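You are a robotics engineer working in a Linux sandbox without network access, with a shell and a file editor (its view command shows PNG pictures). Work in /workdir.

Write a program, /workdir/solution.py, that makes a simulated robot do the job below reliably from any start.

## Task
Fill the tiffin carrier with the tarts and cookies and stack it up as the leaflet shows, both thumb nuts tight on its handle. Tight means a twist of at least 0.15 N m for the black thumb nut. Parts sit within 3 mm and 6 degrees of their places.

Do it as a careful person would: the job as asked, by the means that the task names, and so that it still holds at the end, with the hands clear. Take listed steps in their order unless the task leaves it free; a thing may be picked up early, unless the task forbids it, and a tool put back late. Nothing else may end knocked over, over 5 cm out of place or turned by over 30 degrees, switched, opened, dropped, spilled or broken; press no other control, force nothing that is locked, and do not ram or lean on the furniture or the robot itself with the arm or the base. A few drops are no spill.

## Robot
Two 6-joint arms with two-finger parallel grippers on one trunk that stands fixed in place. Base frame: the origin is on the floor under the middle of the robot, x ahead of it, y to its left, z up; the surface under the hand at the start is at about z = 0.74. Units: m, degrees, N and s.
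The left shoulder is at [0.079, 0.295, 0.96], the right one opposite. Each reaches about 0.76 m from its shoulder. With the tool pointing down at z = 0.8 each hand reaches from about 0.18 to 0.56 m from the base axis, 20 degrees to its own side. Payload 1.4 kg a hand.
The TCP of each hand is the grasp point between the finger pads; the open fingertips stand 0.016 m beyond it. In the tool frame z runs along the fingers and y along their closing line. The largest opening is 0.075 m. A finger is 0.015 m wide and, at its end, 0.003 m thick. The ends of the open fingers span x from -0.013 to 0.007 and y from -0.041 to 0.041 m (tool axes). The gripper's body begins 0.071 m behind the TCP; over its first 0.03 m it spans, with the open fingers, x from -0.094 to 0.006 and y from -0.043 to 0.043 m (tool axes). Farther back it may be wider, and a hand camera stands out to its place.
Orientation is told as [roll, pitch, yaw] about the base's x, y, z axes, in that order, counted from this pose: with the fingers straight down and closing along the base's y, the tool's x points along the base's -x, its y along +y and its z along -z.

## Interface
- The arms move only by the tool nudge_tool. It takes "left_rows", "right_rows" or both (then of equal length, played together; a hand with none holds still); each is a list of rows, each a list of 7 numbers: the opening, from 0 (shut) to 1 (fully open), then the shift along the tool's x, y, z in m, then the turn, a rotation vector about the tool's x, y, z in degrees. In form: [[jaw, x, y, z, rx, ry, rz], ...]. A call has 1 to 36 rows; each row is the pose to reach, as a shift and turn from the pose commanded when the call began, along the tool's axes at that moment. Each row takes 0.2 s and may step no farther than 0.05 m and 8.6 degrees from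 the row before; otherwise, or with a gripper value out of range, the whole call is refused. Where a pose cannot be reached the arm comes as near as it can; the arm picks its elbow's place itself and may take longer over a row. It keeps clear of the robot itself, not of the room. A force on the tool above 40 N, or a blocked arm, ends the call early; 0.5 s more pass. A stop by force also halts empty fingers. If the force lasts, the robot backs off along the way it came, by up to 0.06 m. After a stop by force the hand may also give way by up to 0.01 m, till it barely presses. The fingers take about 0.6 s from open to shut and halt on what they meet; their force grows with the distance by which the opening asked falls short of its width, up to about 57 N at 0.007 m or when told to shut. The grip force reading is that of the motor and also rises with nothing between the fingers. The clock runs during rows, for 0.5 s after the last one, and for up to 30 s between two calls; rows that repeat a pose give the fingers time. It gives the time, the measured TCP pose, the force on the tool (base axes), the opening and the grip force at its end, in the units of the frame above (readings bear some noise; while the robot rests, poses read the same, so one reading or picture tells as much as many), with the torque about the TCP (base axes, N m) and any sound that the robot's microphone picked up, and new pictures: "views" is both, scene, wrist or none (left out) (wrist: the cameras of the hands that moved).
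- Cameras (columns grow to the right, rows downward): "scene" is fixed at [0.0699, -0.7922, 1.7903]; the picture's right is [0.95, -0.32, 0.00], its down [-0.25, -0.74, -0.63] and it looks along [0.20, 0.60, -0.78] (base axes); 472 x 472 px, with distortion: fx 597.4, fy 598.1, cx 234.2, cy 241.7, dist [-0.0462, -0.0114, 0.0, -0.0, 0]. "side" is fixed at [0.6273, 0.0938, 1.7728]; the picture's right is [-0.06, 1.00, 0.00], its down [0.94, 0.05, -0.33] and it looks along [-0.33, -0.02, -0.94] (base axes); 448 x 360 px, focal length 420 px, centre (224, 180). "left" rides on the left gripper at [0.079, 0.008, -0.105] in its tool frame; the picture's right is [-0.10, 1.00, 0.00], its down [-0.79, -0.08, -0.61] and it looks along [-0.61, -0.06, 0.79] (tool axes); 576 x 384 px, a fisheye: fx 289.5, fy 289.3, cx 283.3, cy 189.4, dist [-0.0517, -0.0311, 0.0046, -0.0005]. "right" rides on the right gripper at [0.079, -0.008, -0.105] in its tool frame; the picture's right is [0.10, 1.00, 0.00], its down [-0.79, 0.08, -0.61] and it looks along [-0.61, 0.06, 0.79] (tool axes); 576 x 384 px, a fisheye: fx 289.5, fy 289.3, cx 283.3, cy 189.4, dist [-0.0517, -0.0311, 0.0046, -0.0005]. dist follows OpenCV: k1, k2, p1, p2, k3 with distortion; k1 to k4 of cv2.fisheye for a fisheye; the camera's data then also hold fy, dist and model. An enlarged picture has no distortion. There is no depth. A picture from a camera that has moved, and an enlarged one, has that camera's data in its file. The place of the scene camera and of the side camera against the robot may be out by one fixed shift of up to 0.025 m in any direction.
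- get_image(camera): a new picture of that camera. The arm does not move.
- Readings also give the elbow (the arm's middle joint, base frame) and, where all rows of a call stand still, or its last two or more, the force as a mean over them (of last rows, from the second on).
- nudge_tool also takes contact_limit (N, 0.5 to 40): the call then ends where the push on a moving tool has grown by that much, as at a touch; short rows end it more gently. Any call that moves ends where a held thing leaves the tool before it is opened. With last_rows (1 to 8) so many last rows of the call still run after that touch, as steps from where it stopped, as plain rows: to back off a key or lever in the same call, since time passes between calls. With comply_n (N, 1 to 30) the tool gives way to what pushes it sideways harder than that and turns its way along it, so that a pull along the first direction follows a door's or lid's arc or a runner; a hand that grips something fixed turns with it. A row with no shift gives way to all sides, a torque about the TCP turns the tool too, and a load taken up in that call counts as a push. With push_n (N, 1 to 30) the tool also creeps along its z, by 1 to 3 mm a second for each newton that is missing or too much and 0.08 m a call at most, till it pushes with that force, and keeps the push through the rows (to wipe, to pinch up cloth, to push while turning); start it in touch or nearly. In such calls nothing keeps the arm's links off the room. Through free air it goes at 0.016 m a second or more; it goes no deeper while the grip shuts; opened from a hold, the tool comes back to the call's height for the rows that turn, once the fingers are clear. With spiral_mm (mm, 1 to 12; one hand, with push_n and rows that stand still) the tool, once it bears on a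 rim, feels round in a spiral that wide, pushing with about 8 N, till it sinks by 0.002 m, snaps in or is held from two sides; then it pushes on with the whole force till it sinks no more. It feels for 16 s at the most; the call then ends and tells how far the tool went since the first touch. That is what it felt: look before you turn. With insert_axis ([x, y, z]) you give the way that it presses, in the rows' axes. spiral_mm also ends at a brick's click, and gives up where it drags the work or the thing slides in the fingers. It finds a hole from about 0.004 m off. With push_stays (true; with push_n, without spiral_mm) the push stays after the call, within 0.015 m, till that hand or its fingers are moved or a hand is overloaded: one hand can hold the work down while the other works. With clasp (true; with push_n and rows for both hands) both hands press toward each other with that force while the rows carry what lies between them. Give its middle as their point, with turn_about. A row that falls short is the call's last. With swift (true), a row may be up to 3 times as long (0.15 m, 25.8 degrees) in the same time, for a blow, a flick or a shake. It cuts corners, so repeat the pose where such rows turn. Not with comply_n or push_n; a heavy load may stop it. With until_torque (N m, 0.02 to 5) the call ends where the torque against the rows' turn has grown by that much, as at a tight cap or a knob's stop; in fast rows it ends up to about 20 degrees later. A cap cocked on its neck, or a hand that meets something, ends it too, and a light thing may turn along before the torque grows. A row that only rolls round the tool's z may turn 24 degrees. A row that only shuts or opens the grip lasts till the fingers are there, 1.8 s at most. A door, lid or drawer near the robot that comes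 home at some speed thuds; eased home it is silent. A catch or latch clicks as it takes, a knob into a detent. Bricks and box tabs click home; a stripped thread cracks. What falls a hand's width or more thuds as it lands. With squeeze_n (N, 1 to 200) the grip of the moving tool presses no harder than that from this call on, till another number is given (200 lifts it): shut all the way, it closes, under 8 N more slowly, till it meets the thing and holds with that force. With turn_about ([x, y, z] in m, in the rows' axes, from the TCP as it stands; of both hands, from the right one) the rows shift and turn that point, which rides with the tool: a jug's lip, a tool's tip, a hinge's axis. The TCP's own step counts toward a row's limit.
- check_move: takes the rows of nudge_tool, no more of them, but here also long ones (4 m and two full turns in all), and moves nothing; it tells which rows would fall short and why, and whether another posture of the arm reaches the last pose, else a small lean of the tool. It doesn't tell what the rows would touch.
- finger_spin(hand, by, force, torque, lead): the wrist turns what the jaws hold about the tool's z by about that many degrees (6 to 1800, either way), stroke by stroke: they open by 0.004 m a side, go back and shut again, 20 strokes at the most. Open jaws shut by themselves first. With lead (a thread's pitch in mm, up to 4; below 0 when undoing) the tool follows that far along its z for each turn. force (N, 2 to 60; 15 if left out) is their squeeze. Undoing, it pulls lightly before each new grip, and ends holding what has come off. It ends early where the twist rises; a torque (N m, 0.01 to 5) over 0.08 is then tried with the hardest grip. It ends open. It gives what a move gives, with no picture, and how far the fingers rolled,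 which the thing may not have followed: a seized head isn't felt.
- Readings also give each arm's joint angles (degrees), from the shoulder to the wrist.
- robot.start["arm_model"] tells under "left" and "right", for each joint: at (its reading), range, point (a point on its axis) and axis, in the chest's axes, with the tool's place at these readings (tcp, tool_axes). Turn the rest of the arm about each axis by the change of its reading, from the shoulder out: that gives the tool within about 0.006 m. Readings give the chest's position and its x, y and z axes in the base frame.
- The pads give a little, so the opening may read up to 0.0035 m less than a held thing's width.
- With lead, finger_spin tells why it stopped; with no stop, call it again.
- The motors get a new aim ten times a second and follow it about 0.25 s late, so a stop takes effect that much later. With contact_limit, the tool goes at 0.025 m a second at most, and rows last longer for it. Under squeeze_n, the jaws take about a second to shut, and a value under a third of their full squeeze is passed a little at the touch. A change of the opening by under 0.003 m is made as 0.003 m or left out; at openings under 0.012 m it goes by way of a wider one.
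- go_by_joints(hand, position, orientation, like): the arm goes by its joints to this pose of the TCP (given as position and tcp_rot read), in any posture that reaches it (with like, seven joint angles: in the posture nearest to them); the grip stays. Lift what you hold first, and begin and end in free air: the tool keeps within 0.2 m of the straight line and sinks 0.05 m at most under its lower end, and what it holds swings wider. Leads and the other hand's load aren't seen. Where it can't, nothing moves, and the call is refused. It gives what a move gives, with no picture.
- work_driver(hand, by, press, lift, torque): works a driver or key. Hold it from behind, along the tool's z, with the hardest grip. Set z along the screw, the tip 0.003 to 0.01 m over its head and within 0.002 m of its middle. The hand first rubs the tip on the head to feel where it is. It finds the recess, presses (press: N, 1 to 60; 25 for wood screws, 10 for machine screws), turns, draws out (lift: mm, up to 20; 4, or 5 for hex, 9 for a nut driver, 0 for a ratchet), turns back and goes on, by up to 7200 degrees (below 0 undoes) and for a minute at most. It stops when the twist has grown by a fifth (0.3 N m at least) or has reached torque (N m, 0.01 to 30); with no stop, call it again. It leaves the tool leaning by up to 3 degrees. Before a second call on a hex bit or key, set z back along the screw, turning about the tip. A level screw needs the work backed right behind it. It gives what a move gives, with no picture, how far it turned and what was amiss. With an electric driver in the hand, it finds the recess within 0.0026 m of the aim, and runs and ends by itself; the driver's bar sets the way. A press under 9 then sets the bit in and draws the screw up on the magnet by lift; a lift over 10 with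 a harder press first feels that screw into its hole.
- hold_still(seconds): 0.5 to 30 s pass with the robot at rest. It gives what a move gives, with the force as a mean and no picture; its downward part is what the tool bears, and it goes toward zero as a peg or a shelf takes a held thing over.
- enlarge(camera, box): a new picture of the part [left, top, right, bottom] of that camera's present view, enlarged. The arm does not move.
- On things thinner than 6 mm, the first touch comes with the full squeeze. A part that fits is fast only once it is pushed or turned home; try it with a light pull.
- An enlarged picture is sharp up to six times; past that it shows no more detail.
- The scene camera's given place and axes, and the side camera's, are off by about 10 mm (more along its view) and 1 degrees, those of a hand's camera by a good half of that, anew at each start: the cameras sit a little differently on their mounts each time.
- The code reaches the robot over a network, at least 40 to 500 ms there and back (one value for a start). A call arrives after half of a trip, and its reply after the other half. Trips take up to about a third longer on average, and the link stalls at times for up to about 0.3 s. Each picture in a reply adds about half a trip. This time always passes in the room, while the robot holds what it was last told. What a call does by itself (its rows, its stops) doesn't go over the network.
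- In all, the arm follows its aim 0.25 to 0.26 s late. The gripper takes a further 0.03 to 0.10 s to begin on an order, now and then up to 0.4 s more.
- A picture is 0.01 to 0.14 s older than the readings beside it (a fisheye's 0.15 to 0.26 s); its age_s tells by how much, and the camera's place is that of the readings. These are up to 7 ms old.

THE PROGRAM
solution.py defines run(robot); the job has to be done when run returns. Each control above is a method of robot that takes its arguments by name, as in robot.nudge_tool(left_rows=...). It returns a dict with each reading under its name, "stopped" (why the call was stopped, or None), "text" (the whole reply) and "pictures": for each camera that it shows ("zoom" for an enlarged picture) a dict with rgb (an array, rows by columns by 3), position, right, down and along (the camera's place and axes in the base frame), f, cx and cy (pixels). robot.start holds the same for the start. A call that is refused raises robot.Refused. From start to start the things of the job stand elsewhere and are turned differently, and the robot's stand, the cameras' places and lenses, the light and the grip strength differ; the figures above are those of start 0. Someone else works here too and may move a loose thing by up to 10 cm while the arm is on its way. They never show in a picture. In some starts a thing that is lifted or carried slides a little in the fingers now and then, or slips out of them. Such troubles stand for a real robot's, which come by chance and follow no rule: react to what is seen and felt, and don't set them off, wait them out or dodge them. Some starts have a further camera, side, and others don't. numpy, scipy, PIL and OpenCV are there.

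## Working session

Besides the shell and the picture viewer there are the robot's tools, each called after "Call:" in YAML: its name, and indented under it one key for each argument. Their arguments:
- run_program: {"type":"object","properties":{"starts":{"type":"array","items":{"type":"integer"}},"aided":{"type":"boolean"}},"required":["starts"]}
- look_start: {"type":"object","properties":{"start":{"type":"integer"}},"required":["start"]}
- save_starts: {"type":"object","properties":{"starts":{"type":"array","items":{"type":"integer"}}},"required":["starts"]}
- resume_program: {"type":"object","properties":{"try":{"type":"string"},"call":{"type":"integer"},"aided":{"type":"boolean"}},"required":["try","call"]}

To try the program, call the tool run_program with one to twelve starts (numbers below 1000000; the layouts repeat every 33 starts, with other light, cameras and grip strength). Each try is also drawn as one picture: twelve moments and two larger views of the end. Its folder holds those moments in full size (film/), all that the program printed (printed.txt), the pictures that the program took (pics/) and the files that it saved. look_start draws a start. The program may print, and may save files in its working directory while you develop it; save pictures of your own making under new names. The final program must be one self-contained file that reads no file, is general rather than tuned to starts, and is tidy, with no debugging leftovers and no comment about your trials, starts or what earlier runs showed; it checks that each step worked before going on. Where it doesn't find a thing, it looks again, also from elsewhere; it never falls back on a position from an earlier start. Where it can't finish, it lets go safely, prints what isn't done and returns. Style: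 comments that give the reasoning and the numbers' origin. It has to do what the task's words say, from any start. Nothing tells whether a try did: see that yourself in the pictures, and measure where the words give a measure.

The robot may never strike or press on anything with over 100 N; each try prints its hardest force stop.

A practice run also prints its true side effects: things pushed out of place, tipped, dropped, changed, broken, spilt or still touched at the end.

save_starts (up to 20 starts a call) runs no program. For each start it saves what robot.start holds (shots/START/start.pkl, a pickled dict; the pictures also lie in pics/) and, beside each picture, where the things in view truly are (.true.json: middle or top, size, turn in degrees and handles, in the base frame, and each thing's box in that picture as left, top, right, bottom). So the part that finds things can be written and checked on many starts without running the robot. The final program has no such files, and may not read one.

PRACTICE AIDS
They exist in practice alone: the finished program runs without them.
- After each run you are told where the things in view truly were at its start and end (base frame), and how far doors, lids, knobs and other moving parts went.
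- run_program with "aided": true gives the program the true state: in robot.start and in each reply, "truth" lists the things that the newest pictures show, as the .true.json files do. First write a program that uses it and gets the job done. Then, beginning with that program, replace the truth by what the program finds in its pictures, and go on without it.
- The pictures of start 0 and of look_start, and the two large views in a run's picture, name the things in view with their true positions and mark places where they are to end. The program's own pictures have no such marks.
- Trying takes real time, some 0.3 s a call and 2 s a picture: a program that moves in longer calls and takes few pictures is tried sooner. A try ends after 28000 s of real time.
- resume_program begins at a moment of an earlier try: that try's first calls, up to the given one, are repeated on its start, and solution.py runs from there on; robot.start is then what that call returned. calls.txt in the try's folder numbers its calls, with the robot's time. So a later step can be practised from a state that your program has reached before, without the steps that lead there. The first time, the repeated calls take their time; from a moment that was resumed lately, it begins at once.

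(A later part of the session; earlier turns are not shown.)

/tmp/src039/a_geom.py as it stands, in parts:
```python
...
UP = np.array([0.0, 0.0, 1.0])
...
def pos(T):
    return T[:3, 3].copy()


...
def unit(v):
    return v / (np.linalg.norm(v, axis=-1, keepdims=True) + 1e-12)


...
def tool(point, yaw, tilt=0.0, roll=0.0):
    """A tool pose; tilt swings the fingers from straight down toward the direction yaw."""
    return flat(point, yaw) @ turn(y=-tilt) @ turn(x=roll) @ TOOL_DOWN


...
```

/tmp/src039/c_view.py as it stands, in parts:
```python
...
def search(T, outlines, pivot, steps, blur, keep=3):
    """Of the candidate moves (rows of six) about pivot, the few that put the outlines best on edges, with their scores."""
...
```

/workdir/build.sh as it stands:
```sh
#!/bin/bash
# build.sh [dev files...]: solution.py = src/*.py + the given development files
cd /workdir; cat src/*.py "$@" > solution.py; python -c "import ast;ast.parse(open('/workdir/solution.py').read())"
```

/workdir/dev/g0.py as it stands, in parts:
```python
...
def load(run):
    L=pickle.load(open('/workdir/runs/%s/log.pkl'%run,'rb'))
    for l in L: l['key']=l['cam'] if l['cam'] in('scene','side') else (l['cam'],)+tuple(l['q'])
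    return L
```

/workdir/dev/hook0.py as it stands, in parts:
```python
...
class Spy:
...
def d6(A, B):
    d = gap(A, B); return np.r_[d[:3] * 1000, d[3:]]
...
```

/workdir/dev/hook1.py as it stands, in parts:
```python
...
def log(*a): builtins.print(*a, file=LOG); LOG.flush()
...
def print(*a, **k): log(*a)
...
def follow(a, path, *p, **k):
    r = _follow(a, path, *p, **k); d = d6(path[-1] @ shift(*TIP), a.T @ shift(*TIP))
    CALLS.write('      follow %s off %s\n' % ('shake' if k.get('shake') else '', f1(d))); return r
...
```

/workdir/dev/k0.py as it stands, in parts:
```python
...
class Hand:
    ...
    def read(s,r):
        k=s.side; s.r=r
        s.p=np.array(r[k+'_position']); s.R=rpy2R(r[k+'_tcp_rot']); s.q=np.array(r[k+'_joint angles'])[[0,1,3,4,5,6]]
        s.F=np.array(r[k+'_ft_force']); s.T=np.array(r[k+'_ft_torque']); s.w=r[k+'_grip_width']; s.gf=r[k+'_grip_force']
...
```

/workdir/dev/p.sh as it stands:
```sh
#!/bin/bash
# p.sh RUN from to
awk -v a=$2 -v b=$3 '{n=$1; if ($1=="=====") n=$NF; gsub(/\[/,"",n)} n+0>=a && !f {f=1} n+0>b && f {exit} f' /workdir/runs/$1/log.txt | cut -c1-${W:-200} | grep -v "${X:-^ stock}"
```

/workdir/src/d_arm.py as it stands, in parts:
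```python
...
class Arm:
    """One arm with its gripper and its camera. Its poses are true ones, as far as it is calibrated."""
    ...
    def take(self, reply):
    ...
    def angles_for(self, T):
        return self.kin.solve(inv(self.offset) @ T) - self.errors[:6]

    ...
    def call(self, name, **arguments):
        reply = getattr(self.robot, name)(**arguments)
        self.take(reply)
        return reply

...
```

```bash
cd /workdir && cat > dev/off.py <<'EOF'
# apparent carrier place against posture: python dev/off.py RUN_startS ...
exec(open('/workdir/dev/r0.py').read())
import re
def load_ck(fn):
    return pickle.load(open(fn, 'rb'))
def table(run):
    J, n, st = load_ck(sorted(glob.glob('/workdir/runs/%s/ck_*.pkl' % run))[0])
    arms = {a.side: a for a in J.arms}; calls = {}
    for l in open('/workdir/runs/%s/calls.log' % run):
        m = re.match(r'(\d+) (\w+) rows \d+ pos (\[.*?\]) rot (\[.*?\]) F (\[.*?\])', l)
        if m: calls[int(m[1])] = m[2], eval(m[3]), eval(m[4]), eval(m[5])
    keys = np.array(sorted(calls)); rows = []; P = None; true = None
    for l in open('/workdir/runs/%s/log.txt' % run):
        w = l.split()
        if w[:1] == ['stock']: P = np.array([float(w[1]), float(w[2]), 740.0])
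        m = re.search(r'TRUE base \[(.*?)\]', l)
        if m and true is None: true = np.array(eval(m[1])) * 1000
        if w[:1] == ['====='] and w[1] in ('stack',): stage = w[2]
        if len(w) > 4 and w[1:3] == ['fit', 'base'] and P is not None:
            d = np.array(w[5:8], float); now = P + d
            if 'FAILED' not in l: P = now
            side, p, r, F = calls[keys[keys < int(w[0])][-1]]; a = arms[side]; a.load = None
            a.take({side + '_position': p, side + '_tcp_rot': r, side + '_grip_width': .03})
            rows.append((int(w[0]), side, a.angles.copy(), now, float(w[3]), a.T, a.kin.waist))
    return rows, true, J
if __name__ == '__main__':
    for run in sys.argv[1:]:
        rows, true, J = table(run); print(run, true, [a.errors[:6].round(1).tolist() for a in J.arms]); last = None
        for n, side, q, P, s, T, w in rows:
            if last is not None and side == last[0] and abs(q - last[1]).max() < 3: continue
            last = side, q
            out = unit((pos(T) - w) * [1, 1, 0]); e = P - np.r_[true, 740]
            print(n, side[0], 'q', q.round().astype(int), 'rad %.1f tan %.1f z %.1f' % (e @ out, e @ np.cross(UP, out), e[2]), s)
EOF
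cat dev/r0.py; OMP_NUM_THREADS=1 python dev/off.py 043_start68 | head -50
```

```text
exec(open('/workdir/dev/s0.py').read())
def pics_of(run):
    out=[]
    for f in sorted(glob.glob('/workdir/runs/%s/pics/*.json'%run)):
        b=f.split('/')[-1]
        if b.startswith('000') or not b.endswith(('left.json','right.json')): continue
        if len(out)>=14: break
        p=json.load(open(f)); p['rgb']=cv2.imread(f[:-4]+'png')[...,::-1].copy(); out.append((b[4:-5],p))
    return out
def start_of(i): return pickle.load(open('/workdir/shots/%d/start.pkl'%i,'rb'))
043_start68 [513.  78.] [[0.5, -0.1, -0.4, -4.8, -2.2, 2.4], [-0.6, 0.4, -0.6, 0.9, 0.2, -2.8]]
56 l q [ 28  50  51  66 100  21] rad 3.6 tan 4.3 z 5.1 0.47
62 l q [ 27  48  61  57 100  20] rad 2.7 tan 3.3 z 5.3 0.51
99 l q [ 28  55  71  40 100  21] rad 2.3 tan 3.5 z 5.6 0.52
103 l q [ 28  52  67  47 100  21] rad 2.3 tan 3.3 z 4.1 0.62
123 r q [ 43  72  28  62 104  18] rad 3.4 tan 2.2 z 3.2 0.69
130 r q [ 43  72  38  52 103  18] rad 2.7 tan 2.1 z 2.9 0.67
144 r q [ 43  70  31  60 102  18] rad 3.4 tan 2.8 z 3.1 0.66
161 r q [40 77 19 52 96 28] rad 6.7 tan 3.1 z 3.5 0.69
166 r q [40 79 27 43 96 28] rad 4.3 tan 3.2 z 3.2 0.66
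172 r q [40 75 35 39 96 28] rad 4.1 tan 3.2 z 2.9 0.66
178 r q [40 69 47 32 96 29] rad 3.5 tan 2.8 z 3.0 0.69
181 r q [40 66 41 40 96 29] rad 3.4 tan 1.8 z 2.7 0.67
203 l q [ 25  67  41  59  82 -11] rad 7.0 tan 1.2 z 4.6 0.61
210 l q [ 24  72  39  56  80 -11] rad 7.8 tan 1.6 z 4.0 0.61
213 l q [ 25  72  29  65  80 -11] rad 15.0 tan 3.1 z 5.9 0.61
255 l q [ 27  65  40  69 102   6] rad 6.3 tan 3.9 z 5.0 0.58
261 l q [ 27  65  50  60 102   6] rad 4.5 tan 3.7 z 4.1 0.61
267 l q [ 28  62  55  58 102   7] rad 3.7 tan 3.1 z 3.6 0.61
273 l q [ 28  60  60  54 102   6] rad 3.2 tan 3.0 z 4.1 0.62
276 l q [ 28  57  55  62 102   6] rad 3.8 tan 3.9 z 4.2 0.61
280 l q [ 15  57  59  66  83 103] rad 2.2 tan 2.8 z 3.0 0.68
288 l q [ 24  73  26  71  78 -22] rad 16.6 tan 4.0 z 1.7 0.15
330 l q [ 15  58  59  65  82 103] rad 2.1 tan 2.8 z 3.4 0.69
338 l q [ 25  72  27  69  78 -22] rad 16.7 tan 2.8 z 2.2 0.22
383 l q [ 14  58  60  65  83 103] rad 2.2 tan 2.7 z 3.5 0.69
391 l q [ 25  73  23  71  78 -22] rad 17.0 tan 3.8 z 1.0 0.16
429 l q [ 15  57  60  65  82 103] rad 2.0 tan 2.9 z 3.1 0.69
437 l q [ 25  72  27  70  78 -22] rad 16.6 tan 3.7 z 1.3 0.18
481 l q [ 15  58  59  65  82 103] rad 2.1 tan 3.5 z 3.2 0.69
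489 l q [25 65 42 61 83 -7] rad 14.5 tan 3.0 z 4.6 0.29
534 l q [ 15  58  60  64  83 103] rad 2.4 tan 3.4 z 3.4 0.68
542 l q [25 65 42 60 82 -7] rad 6.9 tan 3.6 z 4.7 0.59
546 l q [25 69 41 57 83 -7] rad 7.1 tan 3.0 z 4.9 0.6
549 l q [25 69 44 53 82 -7] rad 5.7 tan 4.3 z 4.2 0.58
554 l q [ 24  72  26  66  81 -11] rad 19.7 tan 4.5 z 2.7 0.35
561 l q [ 25  84  16  68  81 -12] rad 9.4 tan 4.9 z -2.8 0.23
616 l q [ 14  58  60  65  83 103] rad 2.1 tan 2.4 z 3.5 0.67
624 l q [27 56 58 58 93 39] rad 2.6 tan 3.2 z 3.6 0.6
626 l q [27 58 61 53 93 39] rad 2.5 tan 3.0 z 4.0 0.6
639 l q [26 59 55 59 92 35] rad 3.1 tan 3.0 z 4.1 0.59
646 l q [26 61 59 52 92 35] rad 2.7 tan 2.5 z 3.7 0.61
657 l q [26 59 63 48 91 34] rad 2.5 tan 2.5 z 3.7 0.61
660 l q [26 56 59 55 91 35] rad 2.7 tan 3.1 z 4.1 0.6
664 l q [ 29  59  53  56 119  41] rad 3.7 tan 2.5 z 5.0 0.62
666 l q [ 29  62  56  52 119  42] rad 3.3 tan 2.1 z 4.7 0.61
679 l q [ 28  58  57  50 117  35] rad 3.2 tan 3.0 z 4.6 0.6
686 l q [ 28  61  61  43 117  35] rad 2.8 tan 2.1 z 4.6 0.61
692 l q [ 29  59  65  40 118  35] rad 2.5 tan 2.4 z 4.5 0.6
701 l q [ 29  55  64  45 118  35] rad 3.4 tan 2.2 z 4.4 0.6
```

```bash
cd /workdir && ls runs/043_start68/pics | wc -l; ls runs/043_start68/pics | sed -n '100,110p'; grep -A1 "^28[5-7] \|^48[6-8] \|^53[89] \|^54[01] \|^55[0-9] " runs/043_start68/calls.log; sed -n 284,289p runs/043_start68/calls.txt
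```

```text
568
184_zoom.png
187_zoom.json
187_zoom.png
189_zoom.json
189_zoom.png
191_zoom.json
191_zoom.png
194_zoom.json
194_zoom.png
199_zoom.json
199_zoom.png
285 left rows 6 pos [0.5125, 0.1163, 0.9026] rot [4.4, 6.6, 88.7] F [-8.6, 1.9, -2.4] w 75.0 gf 0.1 
      follow  off 0.8 1.9 -2.5 0.1 0.4 0.2
286 left rows 23 pos [0.5071, 0.0769, 0.9112] rot [-6.9, -14.9, -46.6] F [1.3, -1.5, 1.6] w 36.0 gf 0.2 
      follow  off 0.7 -0.5 4.6 -0.1 -0.5 -0.1
287 left rows 15 pos [0.5343, 0.0641, 0.8197] rot [-7.1, -14.8, -46.2] F [0.4, -0.2, 0.1] w 36.0 gf 0.1 
      follow shake off 1.4 -0.1 3.2 -0.2 -0.3 0.3
--
486 left rows 6 pos [0.5145, 0.1144, 0.8899] rot [4.9, 6.7, 88.8] F [-3.4, 1.7, -2.5] w 75.0 gf 0.0 
      follow  off -3.1 0.2 -8.1 0.2 0.7 -0.1
487 left rows 21 pos [0.5225, 0.0689, 0.9111] rot [-5.4, -15.7, -32.0] F [-4.1, 2.2, -0.1] w 35.0 gf 0.2 
      follow  off 3.4 -2.4 5.7 -0.3 -1.0 -0.1
488 left rows 15 pos [0.5229, 0.0694, 0.8093] rot [-5.8, -12.4, -31.9] F [-7.0, 2.4, -0.9] w 35.0 gf 0.0 
      follow shake off -9.4 4.8 -7.5 1.1 2.0 -0.1
--
539 left rows 6 pos [0.5136, 0.1162, 0.913] rot [3.8, 6.6, 88.7] F [4.4, -1.0, 1.0] w 75.0 gf 0.0 
      follow  off 1.5 -0.8 2.9 0.0 -0.2 -0.1
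540 left rows 20 pos [0.513, 0.0715, 0.9057] rot [-5.8, -14.5, -32.1] F [4.2, -1.5, 1.6] w 35.0 gf 0.1 
      follow  off -1.9 -2.0 -0.4 -0.0 0.2 -0.3
541 left rows 15 pos [0.53, 0.0638, 0.8155] rot [-5.9, -14.6, -32.1] F [-1.2, 0.3, -0.1] w 35.0 gf 0.1 
      follow shake off -2.2 -1.0 -0.4 -0.1 0.2 -0.3
--
550 left rows 3 pos [0.535, 0.0624, 0.772] rot [-5.7, -14.6, -32.0] F [-1.7, 1.4, 0.4] w 26.5 gf 1.1 {'squeeze_n': 1.8}
551 left rows 8 pos [0.5332, 0.0636, 0.8112] rot [-5.8, -14.1, -32.0] F [1.7, -1.6, -0.8] w 26.5 gf 2.1 
      follow  off -2.1 1.4 -6.0 0.2 0.5 -0.0
553 left rows 11 pos [0.5494, 0.0588, 0.8248] rot [-5.6, -17.1, -35.9] F [3.0, -1.6, 0.2] w 26.5 gf 1.7 
      follow shake off 9.0 -3.6 15.3 -1.0 -2.2 0.1
555 left rows 11 pos [0.5398, 0.0619, 0.8031] rot [-6.5, -13.5, -37.0] F [1.4, -1.2, -0.7] w 26.5 gf 1.2 
      follow shake off -14.1 7.1 -8.1 0.5 1.2 0.0
556 left rows 11 pos [0.5413, 0.0602, 0.8061] rot [-6.3, -14.1, -37.1] F [-1.3, 0.2, 0.2] w 26.5 gf 1.4 
      follow shake off -12.5 5.3 -4.8 0.3 0.6 -0.0
557 left rows 16 pos [0.5425, 0.06, 0.7749] rot [-6.8, -13.2, -37.0] F [-0.5, 0.5, 4.9] w 26.4 gf 1.5 
      follow shake off -11.8 5.3 -0.4 0.4 1.6 -0.1
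558 left rows 11 pos [0.5544, 0.0557, 0.7682] rot [-5.6, -15.8, -37.1] F [1.4, 0.7, 0.6] w 26.5 gf 2.4 
      follow shake off 0.8 0.7 -5.9 -0.2 -1.1 0.2
559 left rows 10 pos [0.5428, 0.0596, 0.7692] rot [-6.3, -13.2, -37.3] F [0.6, -0.4, 0.3] w 26.4 gf 2.0 
      follow shake off -11.2 4.8 -6.1 0.8 1.3 -0.2
284 756.5 s enlarge
285 760.2 s nudge_tool
286 765.8 s nudge_tool
287 769.8 s nudge_tool
288 770.3 s enlarge
289 773.5 s nudge_tool
```

```bash
cd /workdir && cat > dev/x30.py <<'EOF'
def run(robot):
    R = Spy(robot); a = Arm(R, 'left')
    def show(tag):
        out = []
        for k in range(6):
            r = R.check_move(left_rows=[[1, 0, 0, 0, 0, 0, 0]]) if False else a.call('hold_still', seconds=0.5) if k else a.reply
            out.append('%.1f' % r['left_joint angles'][3] + '/%.0f' % (r['left_position'][2] * 1000))
        print(tag, ' '.join(out), 'ik %.1f' % a.angles[2], 'F', r['left_ft_force'], r['left_joint angles'])
    out = np.array([0.9, -0.436, 0])
    for shake in (True, False):
        for reach in (0.48, 0.50, 0.515, 0.525, 0.532, 0.538):
            T = tool(a.kin.waist * [1, 1, 0] + out * reach + [0, 0, 0.885], -35, 22)
            a.follow([T], rest=0 if shake else 1, shake=shake)
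            show('%.3f want %.1f off %s' % (reach, a.angles_for(T)[2], d6(T, a.T)[:3].round(1)))
EOF
./build.sh dev/hook0.py dev/x30.py
```

```text
(no output)
```

Call:
run_program:
  starts: [68]
  aided: true

```text
start 68: the program ran to its end; ended at 118 s after 72 calls; force stops 0; side effects: none; picture: runs/044_start68/film.png
truly, at the start (base frame, m): tiffin carrier base middle [0.513, 0.078, 0.803], turned -93.0 degrees; green tiffin tier middle [0.398, 0.409, 0.755], turned 164.0 degrees; baked pineapple tart middle [0.37, -0.093, 0.759], turned 106.0 degrees; baked pineapple tart middle [0.325, -0.262, 0.751], turned -168.0 degrees; baked pineapple tart middle [0.458, -0.258, 0.751], turned -142.0 degrees; baked pineapple tart middle [0.364, -0.214, 0.754], turned -164.0 degrees; yellow tiffin tier middle [0.399, 0.249, 0.755], turned 6.0 degrees; chocolate tart middle [0.69, -0.148, 0.751], turned -55.0 degrees; chocolate tart middle [0.628, -0.116, 0.751], turned 47.0 degrees; chocolate tart middle [0.543, -0.107, 0.759], turned -97.0 degrees; chocolate tart middle [0.286, 0.049, 0.751], turned -175.0 degrees; pink tiffin tier middle [0.581, 0.407, 0.755], turned 176.0 degrees; cashew cookie middle [0.32, 0.132, 0.751], turned -152.0 degrees; cashew cookie middle [0.657, -0.057, 0.751], turned -40.0 degrees; cashew cookie middle [0.345, 0.044, 0.751], turned 90.0 degrees; cashew cookie middle [0.48, -0.188, 0.759], turned 2.0 degrees
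truly, at the end (base frame, m): tiffin carrier base middle [0.513, 0.078, 0.803], turned -93.0 degrees; green tiffin tier middle [0.398, 0.409, 0.755], turned 164.0 degrees; baked pineapple tart middle [0.37, -0.093, 0.759], turned 106.0 degrees; baked pineapple tart middle [0.325, -0.262, 0.751], turned -168.0 degrees; baked pineapple tart middle [0.458, -0.258, 0.751], turned -142.0 degrees; baked pineapple tart middle [0.364, -0.214, 0.754], turned -164.0 degrees; yellow tiffin tier middle [0.399, 0.249, 0.755], turned 6.0 degrees; chocolate tart middle [0.69, -0.148, 0.751], turned -55.0 degrees; chocolate tart middle [0.628, -0.116, 0.751], turned 47.0 degrees; chocolate tart middle [0.543, -0.107, 0.759], turned -97.0 degrees; chocolate tart middle [0.286, 0.049, 0.751], turned -175.0 degrees; pink tiffin tier middle [0.581, 0.407, 0.755], turned 176.0 degrees; cashew cookie middle [0.32, 0.132, 0.751], turned -152.0 degrees; cashew cookie middle [0.657, -0.057, 0.751], turned -40.0 degrees; cashew cookie middle [0.345, 0.044, 0.751], turned 90.0 degrees; cashew cookie middle [0.48, -0.188, 0.759], turned 2.0 degrees
0.480 want 75.5 off [-0.3  0.4  0. ] 76.0/885 76.0/885 75.9/885 75.9/885 75.9/885 75.9/885 ik 75.8 F [-0.5, 0.2, -0.9] [25.4, 37.9, 0.0, 75.9, 44.4, 86.4, -9.0]
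0.500 want 66.9 off [ 0.   0.3 -1.2] 66.7/884 66.7/884 66.7/884 66.7/884 66.7/884 66.7/884 ik 66.7 F [-0.3, 0.5, -0.1] [25.5, 43.5, 0.0, 66.7, 48.4, 86.6, -8.9]
0.515 want 59.5 off [-0.4 -1.3  2. ] 59.5/887 59.5/887 59.5/887 59.5/887 59.5/887 59.5/887 ik 59.3 F [-1.5, 0.1, 0.0] [25.6, 47.2, 0.0, 59.5, 51.3, 86.4, -8.7]
0.525 want 53.7 off [0.8 1.3 0.1] 53.4/885 53.4/885 53.4/885 53.4/885 53.4/885 53.3/885 ik 53.2 F [-1.6, 0.8, -0.8] [25.3, 50.9, 0.0, 53.3, 54.2, 86.4, -8.9]
0.532 want 49.2 off [-0.3 -0.1 -0.1] 50.1/885 50.1/885 50.1/885 50.1/885 50.1/885 50.1/885 ik 50.1 F [0.2, -0.3, -0.1] [25.5, 52.7, 0.0, 50.1, 55.2, 86.4, -8.9]
0.538 want 44.8 off [-0.7 -1.6 -1.2] 43.8/884 43.8/883 43.8/883 43.8/883 43.8/883 43.8/883 ik 43.9 F [0.0, -0.7, 0.0] [25.5, 56.3, 0.0, 43.8, 58.6, 86.3, -8.8]
0.480 want 75.5 off [-7.5  3.7 -8.7] 77.2/876 76.8/879 76.8/879 76.7/879 76.7/880 76.7/880 ik 76.8 F [-1.5, 0.7, -1.6] [25.4, 38.0, 0.0, 76.7, 44.6, 86.3, -8.9]
0.500 want 66.9 off [ 1.4 -0.1  3.4] 66.3/888 66.3/889 66.3/889 66.3/889 66.3/889 66.3/889 ik 66.2 F [-2.5, 0.1, -0.6] [25.4, 43.2, 0.0, 66.3, 48.6, 86.4, -8.9]
0.515 want 59.5 off [ 0.4 -0.6  2.5] 59.1/888 59.1/888 59.1/888 59.1/888 59.0/888 59.0/888 ik 59.2 F [-2.6, 1.2, -1.4] [25.5, 47.4, 0.0, 59.0, 51.6, 86.6, -8.9]
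0.525 want 53.7 off [1.3 0.7 1.2] 52.3/886 52.5/886 52.5/886 52.5/886 52.5/886 52.5/886 ik 52.5 F [0.7, -0.1, 0.3] [25.4, 51.2, 0.0, 52.5, 54.6, 86.5, -8.9]
0.532 want 49.2 off [-0.8  0.  -2.1] 48.8/883 48.8/883 48.7/883 48.7/883 48.7/883 48.7/883 ik 48.7 F [-0.5, 1.1, 0.0] [25.5, 53.6, 0.0, 48.7, 56.4, 86.5, -8.9]
0.538 want 44.8 off [-2.3  0.8 -3.8] 45.7/881 45.7/881 45.7/881 45.7/881 45.7/881 45.6/881 ik 45.8 F [-1.9, 0.8, -0.6] [25.5, 55.5, 0.0, 45.6, 57.7, 86.5, -8.9]
```

```bash
cd /workdir && python - <<'EOF'
s=open('dev/x30.py').read()
s=s.replace("out = np.array([0.9, -0.436, 0])","out = np.array([1, 0, 0.]); a.follow([tool([.5,.3,.9],0,22)])").replace("(0.48, 0.50, 0.515, 0.525, 0.532, 0.538)","(0.52, 0.53, 0.538, 0.545, 0.55, 0.555, 0.558, 0.545)").replace("0.885], -35, 22","0.82], -10, 22")
open('dev/x30.py','w').write(s)
EOF
./build.sh dev/hook0.py dev/x30.py
```

```text
(no output)
```

Call:
run_program:
  starts: [68]
  aided: true

```text
start 68: the program ran to its end; ended at 157 s after 97 calls; force stops 0; side effects: none; picture: runs/045_start68/film.png
truly, at the start (base frame, m): tiffin carrier base middle [0.513, 0.078, 0.803], turned -93.0 degrees; green tiffin tier middle [0.398, 0.409, 0.755], turned 164.0 degrees; baked pineapple tart middle [0.37, -0.093, 0.759], turned 106.0 degrees; baked pineapple tart middle [0.325, -0.262, 0.751], turned -168.0 degrees; baked pineapple tart middle [0.458, -0.258, 0.751], turned -142.0 degrees; baked pineapple tart middle [0.364, -0.214, 0.754], turned -164.0 degrees; yellow tiffin tier middle [0.399, 0.249, 0.755], turned 6.0 degrees; chocolate tart middle [0.69, -0.148, 0.751], turned -55.0 degrees; chocolate tart middle [0.628, -0.116, 0.751], turned 47.0 degrees; chocolate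 tart middle [0.543, -0.107, 0.759], turned -97.0 degrees; chocolate tart middle [0.286, 0.049, 0.751], turned -175.0 degrees; pink tiffin tier middle [0.581, 0.407, 0.755], turned 176.0 degrees; cashew cookie middle [0.32, 0.132, 0.751], turned -152.0 degrees; cashew cookie middle [0.657, -0.057, 0.751], turned -40.0 degrees; cashew cookie middle [0.345, 0.044, 0.751], turned 90.0 degrees; cashew cookie middle [0.48, -0.188, 0.759], turned 2.0 degrees
truly, at the end (base frame, m): tiffin carrier base middle [0.513, 0.078, 0.803], turned -93.0 degrees; green tiffin tier middle [0.398, 0.409, 0.755], turned 164.0 degrees; baked pineapple tart middle [0.37, -0.093, 0.759], turned 106.0 degrees; baked pineapple tart middle [0.325, -0.262, 0.751], turned -168.0 degrees; baked pineapple tart middle [0.458, -0.258, 0.751], turned -142.0 degrees; baked pineapple tart middle [0.364, -0.214, 0.754], turned -164.0 degrees; yellow tiffin tier middle [0.399, 0.249, 0.755], turned 6.0 degrees; chocolate tart middle [0.69, -0.148, 0.751], turned -55.0 degrees; chocolate tart middle [0.628, -0.116, 0.751], turned 47.0 degrees; chocolate tart middle [0.543, -0.107, 0.759], turned -97.0 degrees; chocolate tart middle [0.286, 0.049, 0.751], turned -175.0 degrees; pink tiffin tier middle [0.581, 0.407, 0.755], turned 176.0 degrees; cashew cookie middle [0.32, 0.132, 0.751], turned -152.0 degrees; cashew cookie middle [0.657, -0.057, 0.751], turned -40.0 degrees; cashew cookie middle [0.345, 0.044, 0.751], turned 90.0 degrees; cashew cookie middle [0.48, -0.188, 0.759], turned 2.0 degrees
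/820 66.7/820 ik 66.8 F [0.9, 0.2, 0.7] [-0.4, 51.7, 0.0, 66.7, 39.6, 86.0, -9.6]
0.530 want 61.5 off [-0.2 -0.4  0.2] 61.3/820 61.3/820 61.3/820 61.3/820 61.3/820 61.3/820 ik 61.3 F [-0.2, 0.0, 0.1] [-0.3, 54.6, 0.0, 61.3, 42.5, 86.2, -9.6]
0.538 want 57.0 off [ 0.4  1.1 -0.5] 56.5/820 56.5/819 56.5/819 56.5/819 56.5/819 56.5/819 ik 56.4 F [-0.5, 0.6, -0.2] [-0.5, 57.3, 0.0, 56.5, 44.7, 86.1, -9.9]
0.545 want 52.7 off [-0.5 -0.7  1.2] 53.1/821 53.1/822 53.1/822 53.1/822 53.1/822 53.1/822 ik 53.1 F [-1.7, 0.6, 0.2] [-0.4, 58.8, 0.0, 53.1, 46.2, 86.0, -9.7]
0.550 want 49.2 off [ 0.  -1.1 -1.1] 49.0/819 49.0/819 49.0/819 49.0/819 49.0/819 49.0/819 ik 49.1 F [-2.2, 0.1, 0.7] [-0.3, 61.3, 0.0, 49.0, 48.1, 86.2, -9.5]
0.555 want 45.5 off [-0.4  0.5  0.9] 46.0/821 46.0/821 46.0/821 46.0/821 46.0/821 46.0/821 ik 45.9 F [-1.0, -0.3, -0.4] [-0.4, 62.6, 0.0, 46.0, 49.6, 86.2, -9.8]
0.558 want 43.0 off [ 0.7 -1.2 -0.3] 41.7/820 41.7/820 41.7/820 41.7/820 41.7/820 41.7/820 ik 41.9 F [0.7, 0.7, -0.2] [-0.4, 64.9, 0.0, 41.7, 51.9, 86.2, -9.5]
0.545 want 52.7 off [-0.4 -0.3 -3.5] 53.0/816 53.0/817 53.0/817 52.9/817 52.9/817 52.9/817 ik 52.9 F [-0.6, 0.9, -0.2] [-0.4, 59.4, 0.0, 52.9, 46.0, 86.3, -9.7]
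0.520 want 66.6 off [ 1.2  0.3 -0.9] 66.6/819 66.6/819 66.8/819 66.8/819 66.8/819 66.8/819 ik 66.9 F [3.0, -0.4, -0.7] [-0.4, 51.8, 0.0, 66.8, 39.5, 86.2, -9.6]
0.530 want 61.5 off [ 0.7 -0.5  5.8] 62.0/826 62.0/826 62.0/826 62.0/826 62.0/826 61.9/826 ik 62.0 F [-2.7, 0.6, -1.0] [-0.3, 53.6, 0.0, 61.9, 42.0, 86.2, -9.6]
0.538 want 57.0 off [-0.5  0.1 -2.1] 56.4/818 56.3/818 56.3/818 56.3/818 56.3/818 56.3/818 ik 56.3 F [-2.5, -0.4, -0.2] [-0.4, 57.5, 0.0, 56.3, 45.0, 86.1, -9.6]
0.545 want 52.7 off [-2.8 -0.2 -4.3] 53.1/816 53.1/816 53.1/816 53.1/816 53.1/816 53.0/816 ik 53.1 F [-3.1, -1.0, -0.3] [-0.4, 59.5, 0.0, 53.0, 46.4, 86.1, -9.6]
0.550 want 49.2 off [ 0.6 -0.4  0. ] 49.2/820 49.2/820 49.2/820 49.2/820 49.2/820 49.2/820 ik 49.0 F [-2.4, -1.3, 0.8] [-0.4, 61.1, 0.0, 49.2, 47.9, 86.1, -9.6]
0.555 want 45.5 off [-0.7  0.1 -0.5] 46.2/820 46.1/820 46.1/820 46.1/820 46.1/820 46.1/820 ik 45.9 F [-2.5, 0.0, -1.2] [-0.4, 62.7, 0.0, 46.1, 49.5, 86.1, -9.7]
0.558 want 43.0 off [ 1.6 -0.1  0.8] 42.5/821 42.5/821 42.5/821 42.5/821 42.5/821 42.5/821 ik 42.3 F [-0.8, 0.3, -0.4] [-0.4, 64.5, 0.0, 42.5, 51.2, 86.1, -9.7]
0.545 want 52.7 off [ -6.    0.1 -10.2] 53.8/810 53.8/810 53.7/810 53.7/810 53.7/811 53.6/811 ik 53.6 F [-2.8, -0.2, -1.0] [-0.4, 59.7, 0.0, 53.6, 46.3, 86.1, -9.9]
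```

```bash
cd /workdir && python - <<'EOF'
s=open('dev/x30.py').read()
s=s.replace("for reach in (0.52, 0.53, 0.538, 0.545, 0.55, 0.555, 0.558, 0.545):","for e in (40, 35, 31, 28, 25, 22, 28, 35):\n            reach = min(np.arange(.5,.62,.0002), key=lambda r: abs(a.angles_for(tool(a.kin.waist * [1, 1, 0] + out * r + [0, 0, 0.82], -10, 15))[2] - e))").replace("-10, 22)","-10, 15)").replace("'F', r['left_ft_force'], r['left_joint angles']", "r['left_joint angles'][1:5]")
open('dev/x30.py','w').write(s)
EOF
./build.sh dev/hook0.py dev/x30.py
```

```text
(no output)
```

Call:
run_program:
  starts: [68]
  aided: true

```text
start 68: the program ran to its end; ended at 158 s after 97 calls; force stops 0; side effects: none; picture: runs/046_start68/film.png
truly, at the start (base frame, m): tiffin carrier base middle [0.513, 0.078, 0.803], turned -93.0 degrees; green tiffin tier middle [0.398, 0.409, 0.755], turned 164.0 degrees; baked pineapple tart middle [0.37, -0.093, 0.759], turned 106.0 degrees; baked pineapple tart middle [0.325, -0.262, 0.751], turned -168.0 degrees; baked pineapple tart middle [0.458, -0.258, 0.751], turned -142.0 degrees; baked pineapple tart middle [0.364, -0.214, 0.754], turned -164.0 degrees; yellow tiffin tier middle [0.399, 0.249, 0.755], turned 6.0 degrees; chocolate tart middle [0.69, -0.148, 0.751], turned -55.0 degrees; chocolate tart middle [0.628, -0.116, 0.751], turned 47.0 degrees; chocolate tart middle [0.543, -0.107, 0.759], turned -97.0 degrees; chocolate tart middle [0.286, 0.049, 0.751], turned -175.0 degrees; pink tiffin tier middle [0.581, 0.407, 0.755], turned 176.0 degrees; cashew cookie middle [0.32, 0.132, 0.751], turned -152.0 degrees; cashew cookie middle [0.657, -0.057, 0.751], turned -40.0 degrees; cashew cookie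 middle [0.345, 0.044, 0.751], turned 90.0 degrees; cashew cookie middle [0.48, -0.188, 0.759], turned 2.0 degrees
truly, at the end (base frame, m): tiffin carrier base middle [0.513, 0.078, 0.803], turned -93.0 degrees; green tiffin tier middle [0.398, 0.409, 0.755], turned 164.0 degrees; baked pineapple tart middle [0.37, -0.093, 0.759], turned 106.0 degrees; baked pineapple tart middle [0.325, -0.262, 0.751], turned -168.0 degrees; baked pineapple tart middle [0.458, -0.258, 0.751], turned -142.0 degrees; baked pineapple tart middle [0.364, -0.214, 0.754], turned -164.0 degrees; yellow tiffin tier middle [0.399, 0.249, 0.755], turned 6.0 degrees; chocolate tart middle [0.69, -0.148, 0.751], turned -55.0 degrees; chocolate tart middle [0.628, -0.116, 0.751], turned 47.0 degrees; chocolate tart middle [0.543, -0.107, 0.759], turned -97.0 degrees; chocolate tart middle [0.286, 0.049, 0.751], turned -175.0 degrees; pink tiffin tier middle [0.581, 0.407, 0.755], turned 176.0 degrees; cashew cookie middle [0.32, 0.132, 0.751], turned -152.0 degrees; cashew cookie middle [0.657, -0.057, 0.751], turned -40.0 degrees; cashew cookie middle [0.345, 0.044, 0.751], turned 90.0 degrees; cashew cookie middle [0.48, -0.188, 0.759], turned 2.0 degrees
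0.531 want 40.0 off [ 0.5 -0.1  0.2] 39.6/820 39.6/820 39.6/820 39.6/820 39.6/820 39.6/820 ik 39.7 [65.5, 0.0, 39.6, 60.1]
0.536 want 34.9 off [ 0.  -0.7 -1.1] 35.4/819 35.4/819 35.4/819 35.4/819 35.4/819 35.4/819 ik 35.2 [67.7, 0.0, 35.4, 62.0]
0.539 want 31.0 off [ 1.4 -0.4  4.2] 31.7/824 28.8/823 28.8/823 28.9/823 28.9/823 28.9/823 ik 28.9 [70.6, 0.0, 28.9, 65.4]
0.541 want 28.1 off [-2.3 -0.5 -2. ] 28.1/818 28.1/818 28.1/818 28.1/818 28.1/818 28.1/818 ik 28.3 [71.5, 0.0, 28.1, 66.2]
0.543 want 25.0 off [ 0.7 -0.9  0.4] 28.3/820 28.8/818 28.7/818 28.7/818 28.7/818 28.6/818 ik 28.7 [71.2, 0.0, 28.6, 65.2]
0.544 want 21.9 off [4.9 0.6 9.1] 17.9/829 16.8/833 16.8/833 16.8/833 16.9/832 16.9/832 ik 13.8 [75.6, 0.0, 16.9, 70.6]
0.541 want 28.1 off [-4.9 -0.5 -6.9] 29.6/813 27.8/813 27.9/812 27.9/812 27.9/812 27.9/812 ik 27.4 [72.2, 0.0, 27.9, 66.6]
0.536 want 34.9 off [-0.5  0.2 -0.7] 35.4/819 35.4/819 35.4/819 35.4/819 35.4/819 35.4/819 ik 35.3 [67.8, 0.0, 35.4, 62.2]
0.531 want 40.0 off [-4.4  0.2 -8.1] 40.6/812 40.5/812 40.5/812 40.5/813 40.4/813 40.4/813 ik 40.4 [65.9, 0.0, 40.4, 60.0]
0.536 want 34.9 off [-1.3 -0.3  2.3] 36.9/822 36.9/822 36.9/822 36.9/822 36.9/822 36.9/822 ik 36.9 [66.6, 0.0, 36.9, 61.5]
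0.539 want 31.0 off [-2.8 -0.5 -1.4] 30.2/819 29.1/818 29.2/818 29.2/818 29.2/818 29.2/818 ik 28.8 [71.0, 0.0, 29.2, 65.6]
0.541 want 28.1 off [1.8 0.1 2.2] 27.4/822 27.4/822 27.5/822 27.5/822 27.5/822 27.5/822 ik 27.3 [71.4, 0.0, 27.5, 66.0]
0.543 want 25.0 off [ 1.1  0.4 -0.4] 24.8/820 26.0/817 26.0/817 26.0/817 26.0/817 26.0/817 ik 25.7 [72.7, 0.0, 26.0, 66.6]
0.544 want 21.9 off [-7.3  1.1 -7.9] 21.1/812 22.5/813 22.5/814 22.5/814 22.5/814 22.5/814 ik 21.4 [74.8, 0.0, 22.5, 69.2]
0.541 want 28.1 off [ 8.7 -0.  17.1] 28.2/837 27.7/834 27.7/834 27.6/834 27.6/834 27.6/834 ik 27.1 [70.1, 0.0, 27.6, 65.3]
0.536 want 34.9 off [ 4.2 -0.6  7.1] 36.6/827 36.4/827 36.4/827 36.3/827 36.3/827 36.3/827 ik 35.9 [66.5, 0.0, 36.3, 61.2]
```

```bash
cd /workdir && cat > /tmp/st.py <<'EOF'
import glob, re, numpy as np
np.set_printoptions(suppress=True, precision=1, linewidth=200)
R = []
for f in sorted(glob.glob('runs/043_start*/log.txt')):
    L = open(f).read().split('\n'); st = int(f.split('start')[1].split('/')[0])
    for i, l in enumerate(L):
        m = re.match(r' \d+ pick (\w+) at (\S+) (\S+) (\S+) lean (\d+) (\w+) cost \S+ yaw (\S+) tilt (\S+) -> (\S+) (\S+) (\S+) lean \d+ yaw (\S+) tilt (\S+)', l)
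        if m: pk = m
        if 'in hand' in l and 'vs truth' in L[i - 1] and 'fit base' in L[i - 3] and 'fit base' in L[i + 1] and 'vs truth' in L[i + 3] and pk[1] in ('pineapple', 'chocolate', 'cashew'):
            d0 = np.array(L[i - 2].split()[5:8], float); e0 = np.array(L[i - 1].split()[2:5], float)
            d1 = np.array(L[i + 2].split()[5:8], float); e1 = np.array(L[i + 3].split()[2:5], float)
            yaw, tilt = np.radians(float(pk[12])), np.radians(float(pk[13]) + 33)
            h = np.array([np.cos(yaw), np.sin(yaw), 0]); w = h * np.sin(tilt) + [0, 0, -np.cos(tilt)]; s = np.array([-h[1], h[0], 0])
            kept = e0 - w * (d0 @ w)
            R.append((st, pk[1], pk[6], float(pk[8]), float(pk[13]), float(pk[4]), e0 @ w, kept @ w, kept @ h, kept @ s, kept[2]))
import itertools
for key in (1, 0):
    for k, g in itertools.groupby(sorted(R, key=lambda r: r[key]), lambda r: r[key]):
        A = np.array([r[6:] for r in g]); A = A[abs(A).max(1) < 8]; print(k, len(A), 'free along, kept along, fwd, side, z: mean', A.mean(0), 'sd', A.std(0))
for k, g in itertools.groupby(sorted(R, key=lambda r: round(r[3] / 10)), lambda r: round(r[3] / 10)):
    A = np.array([r[6:] for r in g]); A = A[abs(A).max(1) < 8]; print('pick tilt', k, len(A), A.mean(0), A.std(0))
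EOF
python /tmp/st.py
```

```text
cashew 43 free along, kept along, fwd, side, z: mean [ 0.  -0.7 -0.8  0.2  0.2] sd [0.7 1.  1.1 0.9 0.6]
chocolate 43 free along, kept along, fwd, side, z: mean [ 0.1 -0.6 -0.7  0.4  0.1] sd [1.7 1.7 1.7 0.8 1.2]
pineapple 90 free along, kept along, fwd, side, z: mean [ 1.1  0.4  0.2  0.1 -0.4] sd [0.9 1.4 1.1 0.7 1. ]
68 7 free along, kept along, fwd, side, z: mean [ 1.5  0.6  0.4 -0.  -0.5] sd [0.9 1.8 1.3 0.6 1.4]
69 6 free along, kept along, fwd, side, z: mean [ 0.8 -0.4 -0.5  0.6  0.1] sd [1.4 2.4 1.4 0.8 2. ]
70 16 free along, kept along, fwd, side, z: mean [ 0.8 -0.1 -0.3  0.4 -0.3] sd [1.3 1.1 1.  0.7 0.7]
71 23 free along, kept along, fwd, side, z: mean [ 0.1 -0.8 -1.   0.3  0.1] sd [0.7 1.  0.9 0.5 0.6]
74 21 free along, kept along, fwd, side, z: mean [ 0.2 -0.3 -0.7  0.4 -0.3] sd [1.2 1.3 1.2 0.7 0.9]
77 9 free along, kept along, fwd, side, z: mean [ 0.9  0.3  0.1  0.  -0.3] sd [0.7 1.  0.7 0.6 0.9]
78 9 free along, kept along, fwd, side, z: mean [ 0.9  0.5  0.4  0.  -0.4] sd [0.9 1.3 1.1 0.7 0.8]
83 5 free along, kept along, fwd, side, z: mean [ 1.6  0.8  0.7  0.  -0.3] sd [0.9 0.6 0.5 0.9 0.5]
88 28 free along, kept along, fwd, side, z: mean [ 0.8 -0.1 -0.1  0.1 -0. ] sd [1.8 2.1 1.9 1.  1.2]
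89 15 free along, kept along, fwd, side, z: mean [ 0.5 -0.  -0.3  0.  -0.3] sd [0.9 1.5 1.3 0.6 0.8]
92 12 free along, kept along, fwd, side, z: mean [ 0.5 -0.1  0.   0.2  0.1] sd [1.2 0.8 1.5 0.8 1.6]
98 25 free along, kept along, fwd, side, z: mean [ 0.5 -0.2 -0.3  0.  -0.1] sd [1.  1.1 1.  0.8 0.6]
pick tilt -2 2 [-0.8 -0.3 -0.7  1.3  0.1] [0.  0.5 0.1 0.3 0.5]
pick tilt -1 4 [ 1.   0.3  0.   0.2 -0.3] [0.8 1.2 0.8 0.8 1. ]
pick tilt 0 19 [ 1.5  0.6  0.4  0.1 -0.4] [1.8 1.4 1.3 0.6 1. ]
pick tilt 1 39 [ 0.8 -0.2 -0.4  0.4 -0.1] [1.1 1.3 1.2 0.6 0.9]
pick tilt 2 91 [ 0.5 -0.2 -0.4  0.1 -0.1] [1.1 1.5 1.4 0.8 1.1]
pick tilt 3 21 [-0.  -0.3 -0.3  0.1  0. ] [1.  1.2 1.2 0.8 0.6]
```

View /workdir/runs/043_start71/film.png

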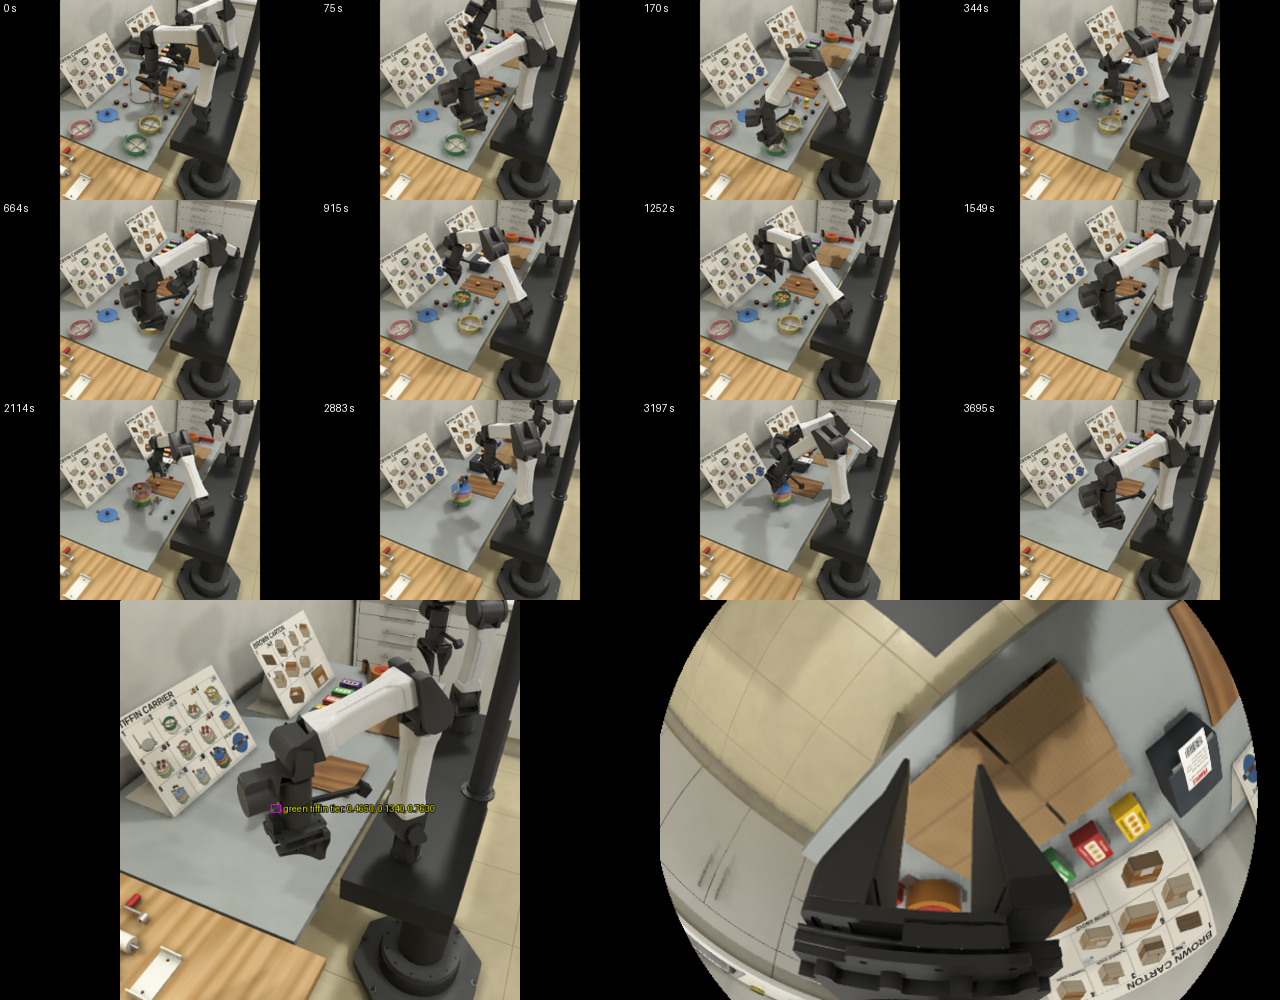

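```bash
cd /workdir && X="vs truth\|stock\|out of reach" dev/p.sh 043_start77 540 570 | head -24; grep "^55[0-9] " runs/043_start77/calls.log; echo; X="vs truth\|stock" dev/p.sh 043_start77 205 260 | head -30
```

```text
   543 fit base 0.65 d 0.3 0.1 0.2 0.6 0.1 -0.0
   543 fit chocolate 0.50 d 3.5 7.0 0.0 -0.0 -0.0 0.0
      SET chocolate 30.2 -27.2 41.7 yaw 33 tilt 22
   544 grip 35.4 -> 35.8 F 0.0
   546 fit base 0.69 d -0.2 0.1 -0.1 0.5 0.1 0.1
   546 fit chocolate 0.79 d -1.7 -0.3 -0.0 0.1 -0.1 0.0
      AFTER 21.8 -20.8 41.8
===== put_in ['chocolate'] 546
 546 pick chocolate at 324.0 -118.0 740.0 lean 0 right cost 8.3 yaw 27 tilt 20 -> 465.3 -66.9 784.5 lean 0 yaw -33 tilt 20
   550 examine chocolate doubt 0.18 -> chocolate lean 178 score 0.65 lead 0.32 d 2.4 1.8 3.6 (1.4s)
 550 pick chocolate at 326.9 -116.0 763.7 lean 178 right cost 40.3 yaw 16 tilt 53 -> 364.9 39.1 754.0 lean 88 yaw 135 tilt -37
   554 fit chocolate 0.82 d -0.5 0.8 0.2 0.6 -0.0 -0.0
   560 fit chocolate 0.82 d -0.1 -0.1 -0.1 0.5 -0.2 -0.0
   566 fit chocolate 0.81 d 0.1 0.1 -0.1 -0.2 0.2 0.0
   567 grip 0.0 -> 0.0 F 14.7
   568 grip 41.4 -> 41.8 F 0.1
Setback with the four chocolate pastries: the fingers did not close on the chocolate.
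===== recover [] 568
551 right rows 5 pos [0.3193, -0.12, 0.8837] rot [-8.5, -21.4, 28.6] F [-0.6, -1.5, -1.9] w 41.8 gf 0.1 
552 right rows 8 pos [0.315, -0.121, 0.8824] rot [1.2, -54.1, 13.3] F [2.0, 1.0, 1.2] w 41.8 gf 0.1 
553 right rows 14 pos [0.3133, -0.1218, 0.8728] rot [1.1, -53.9, 13.0] F [-0.5, -0.6, 0.5] w 41.8 gf 0.0 
555 right rows 22 pos [0.3133, -0.1219, 0.8727] rot [1.1, -53.9, 13.0] F [-0.8, -0.9, 1.5] w 41.8 gf 0.0 
556 right rows 15 pos [0.3133, -0.1219, 0.8727] rot [1.0, -53.9, 13.0] F [0.2, -0.9, 1.4] w 41.8 gf 0.1 
557 right rows 15 pos [0.3132, -0.1219, 0.8726] rot [1.0, -53.9, 13.1] F [0.8, 0.2, 0.8] w 41.8 gf 0.0 
558 right rows 15 pos [0.3132, -0.1219, 0.8726] rot [1.0, -53.9, 13.1] F [0.5, -0.7, 1.3] w 41.8 gf 0.2 
559 right rows 15 pos [0.3132, -0.1219, 0.8726] rot [1.0, -53.9, 13.1] F [0.1, -1.5, 1.7] w 41.8 gf 0.0 

   208 fit base 0.72 d -0.3 0.0 -0.2 -0.1 -0.5 -0.1
   208 fit pineapple 0.66 d 1.7 -1.8 0.1 -0.0 -0.1 -0.0
   213 fit base 0.72 d 0.3 -0.0 0.2 -0.1 -0.4 -0.1
   213 fit pineapple 0.60 d 1.2 -1.1 0.0 0.0 0.0 -0.0
      SET pineapple -22.1 -23.1 11.8 yaw -32 tilt 22
   214 grip 35.4 -> 35.2 F 0.0
   216 fit base 0.70 d 0.0 1.1 0.1 0.3 -0.3 0.0
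   216 fit pineapple 0.75 d -3.4 4.4 -0.0 0.1 -0.0 -0.0
      AFTER -18.9 -18.9 11.9
===== put_in ['pineapple'] 216
 216 pick pineapple at 367.3 -404.5 740.0 lean 0 right cost 14.6 yaw 105 tilt -10 -> 420.8 -22.1 755.1 lean 0 yaw -29 tilt -10
   220 examine pineapple doubt 0.08 -> chocolate lean 156 score -0.13 lead 0.04 d 8.8 0.8 -5.2 (0.8s)
   224 examine pineapple doubt 0.08 -> chocolate lean 154 score -0.24 lead 0.01 d 18.5 5.1 6.3 (0.7s)
Setback with the four pineapple pastries: the pineapple is not at its place.
===== recover [] 224
```

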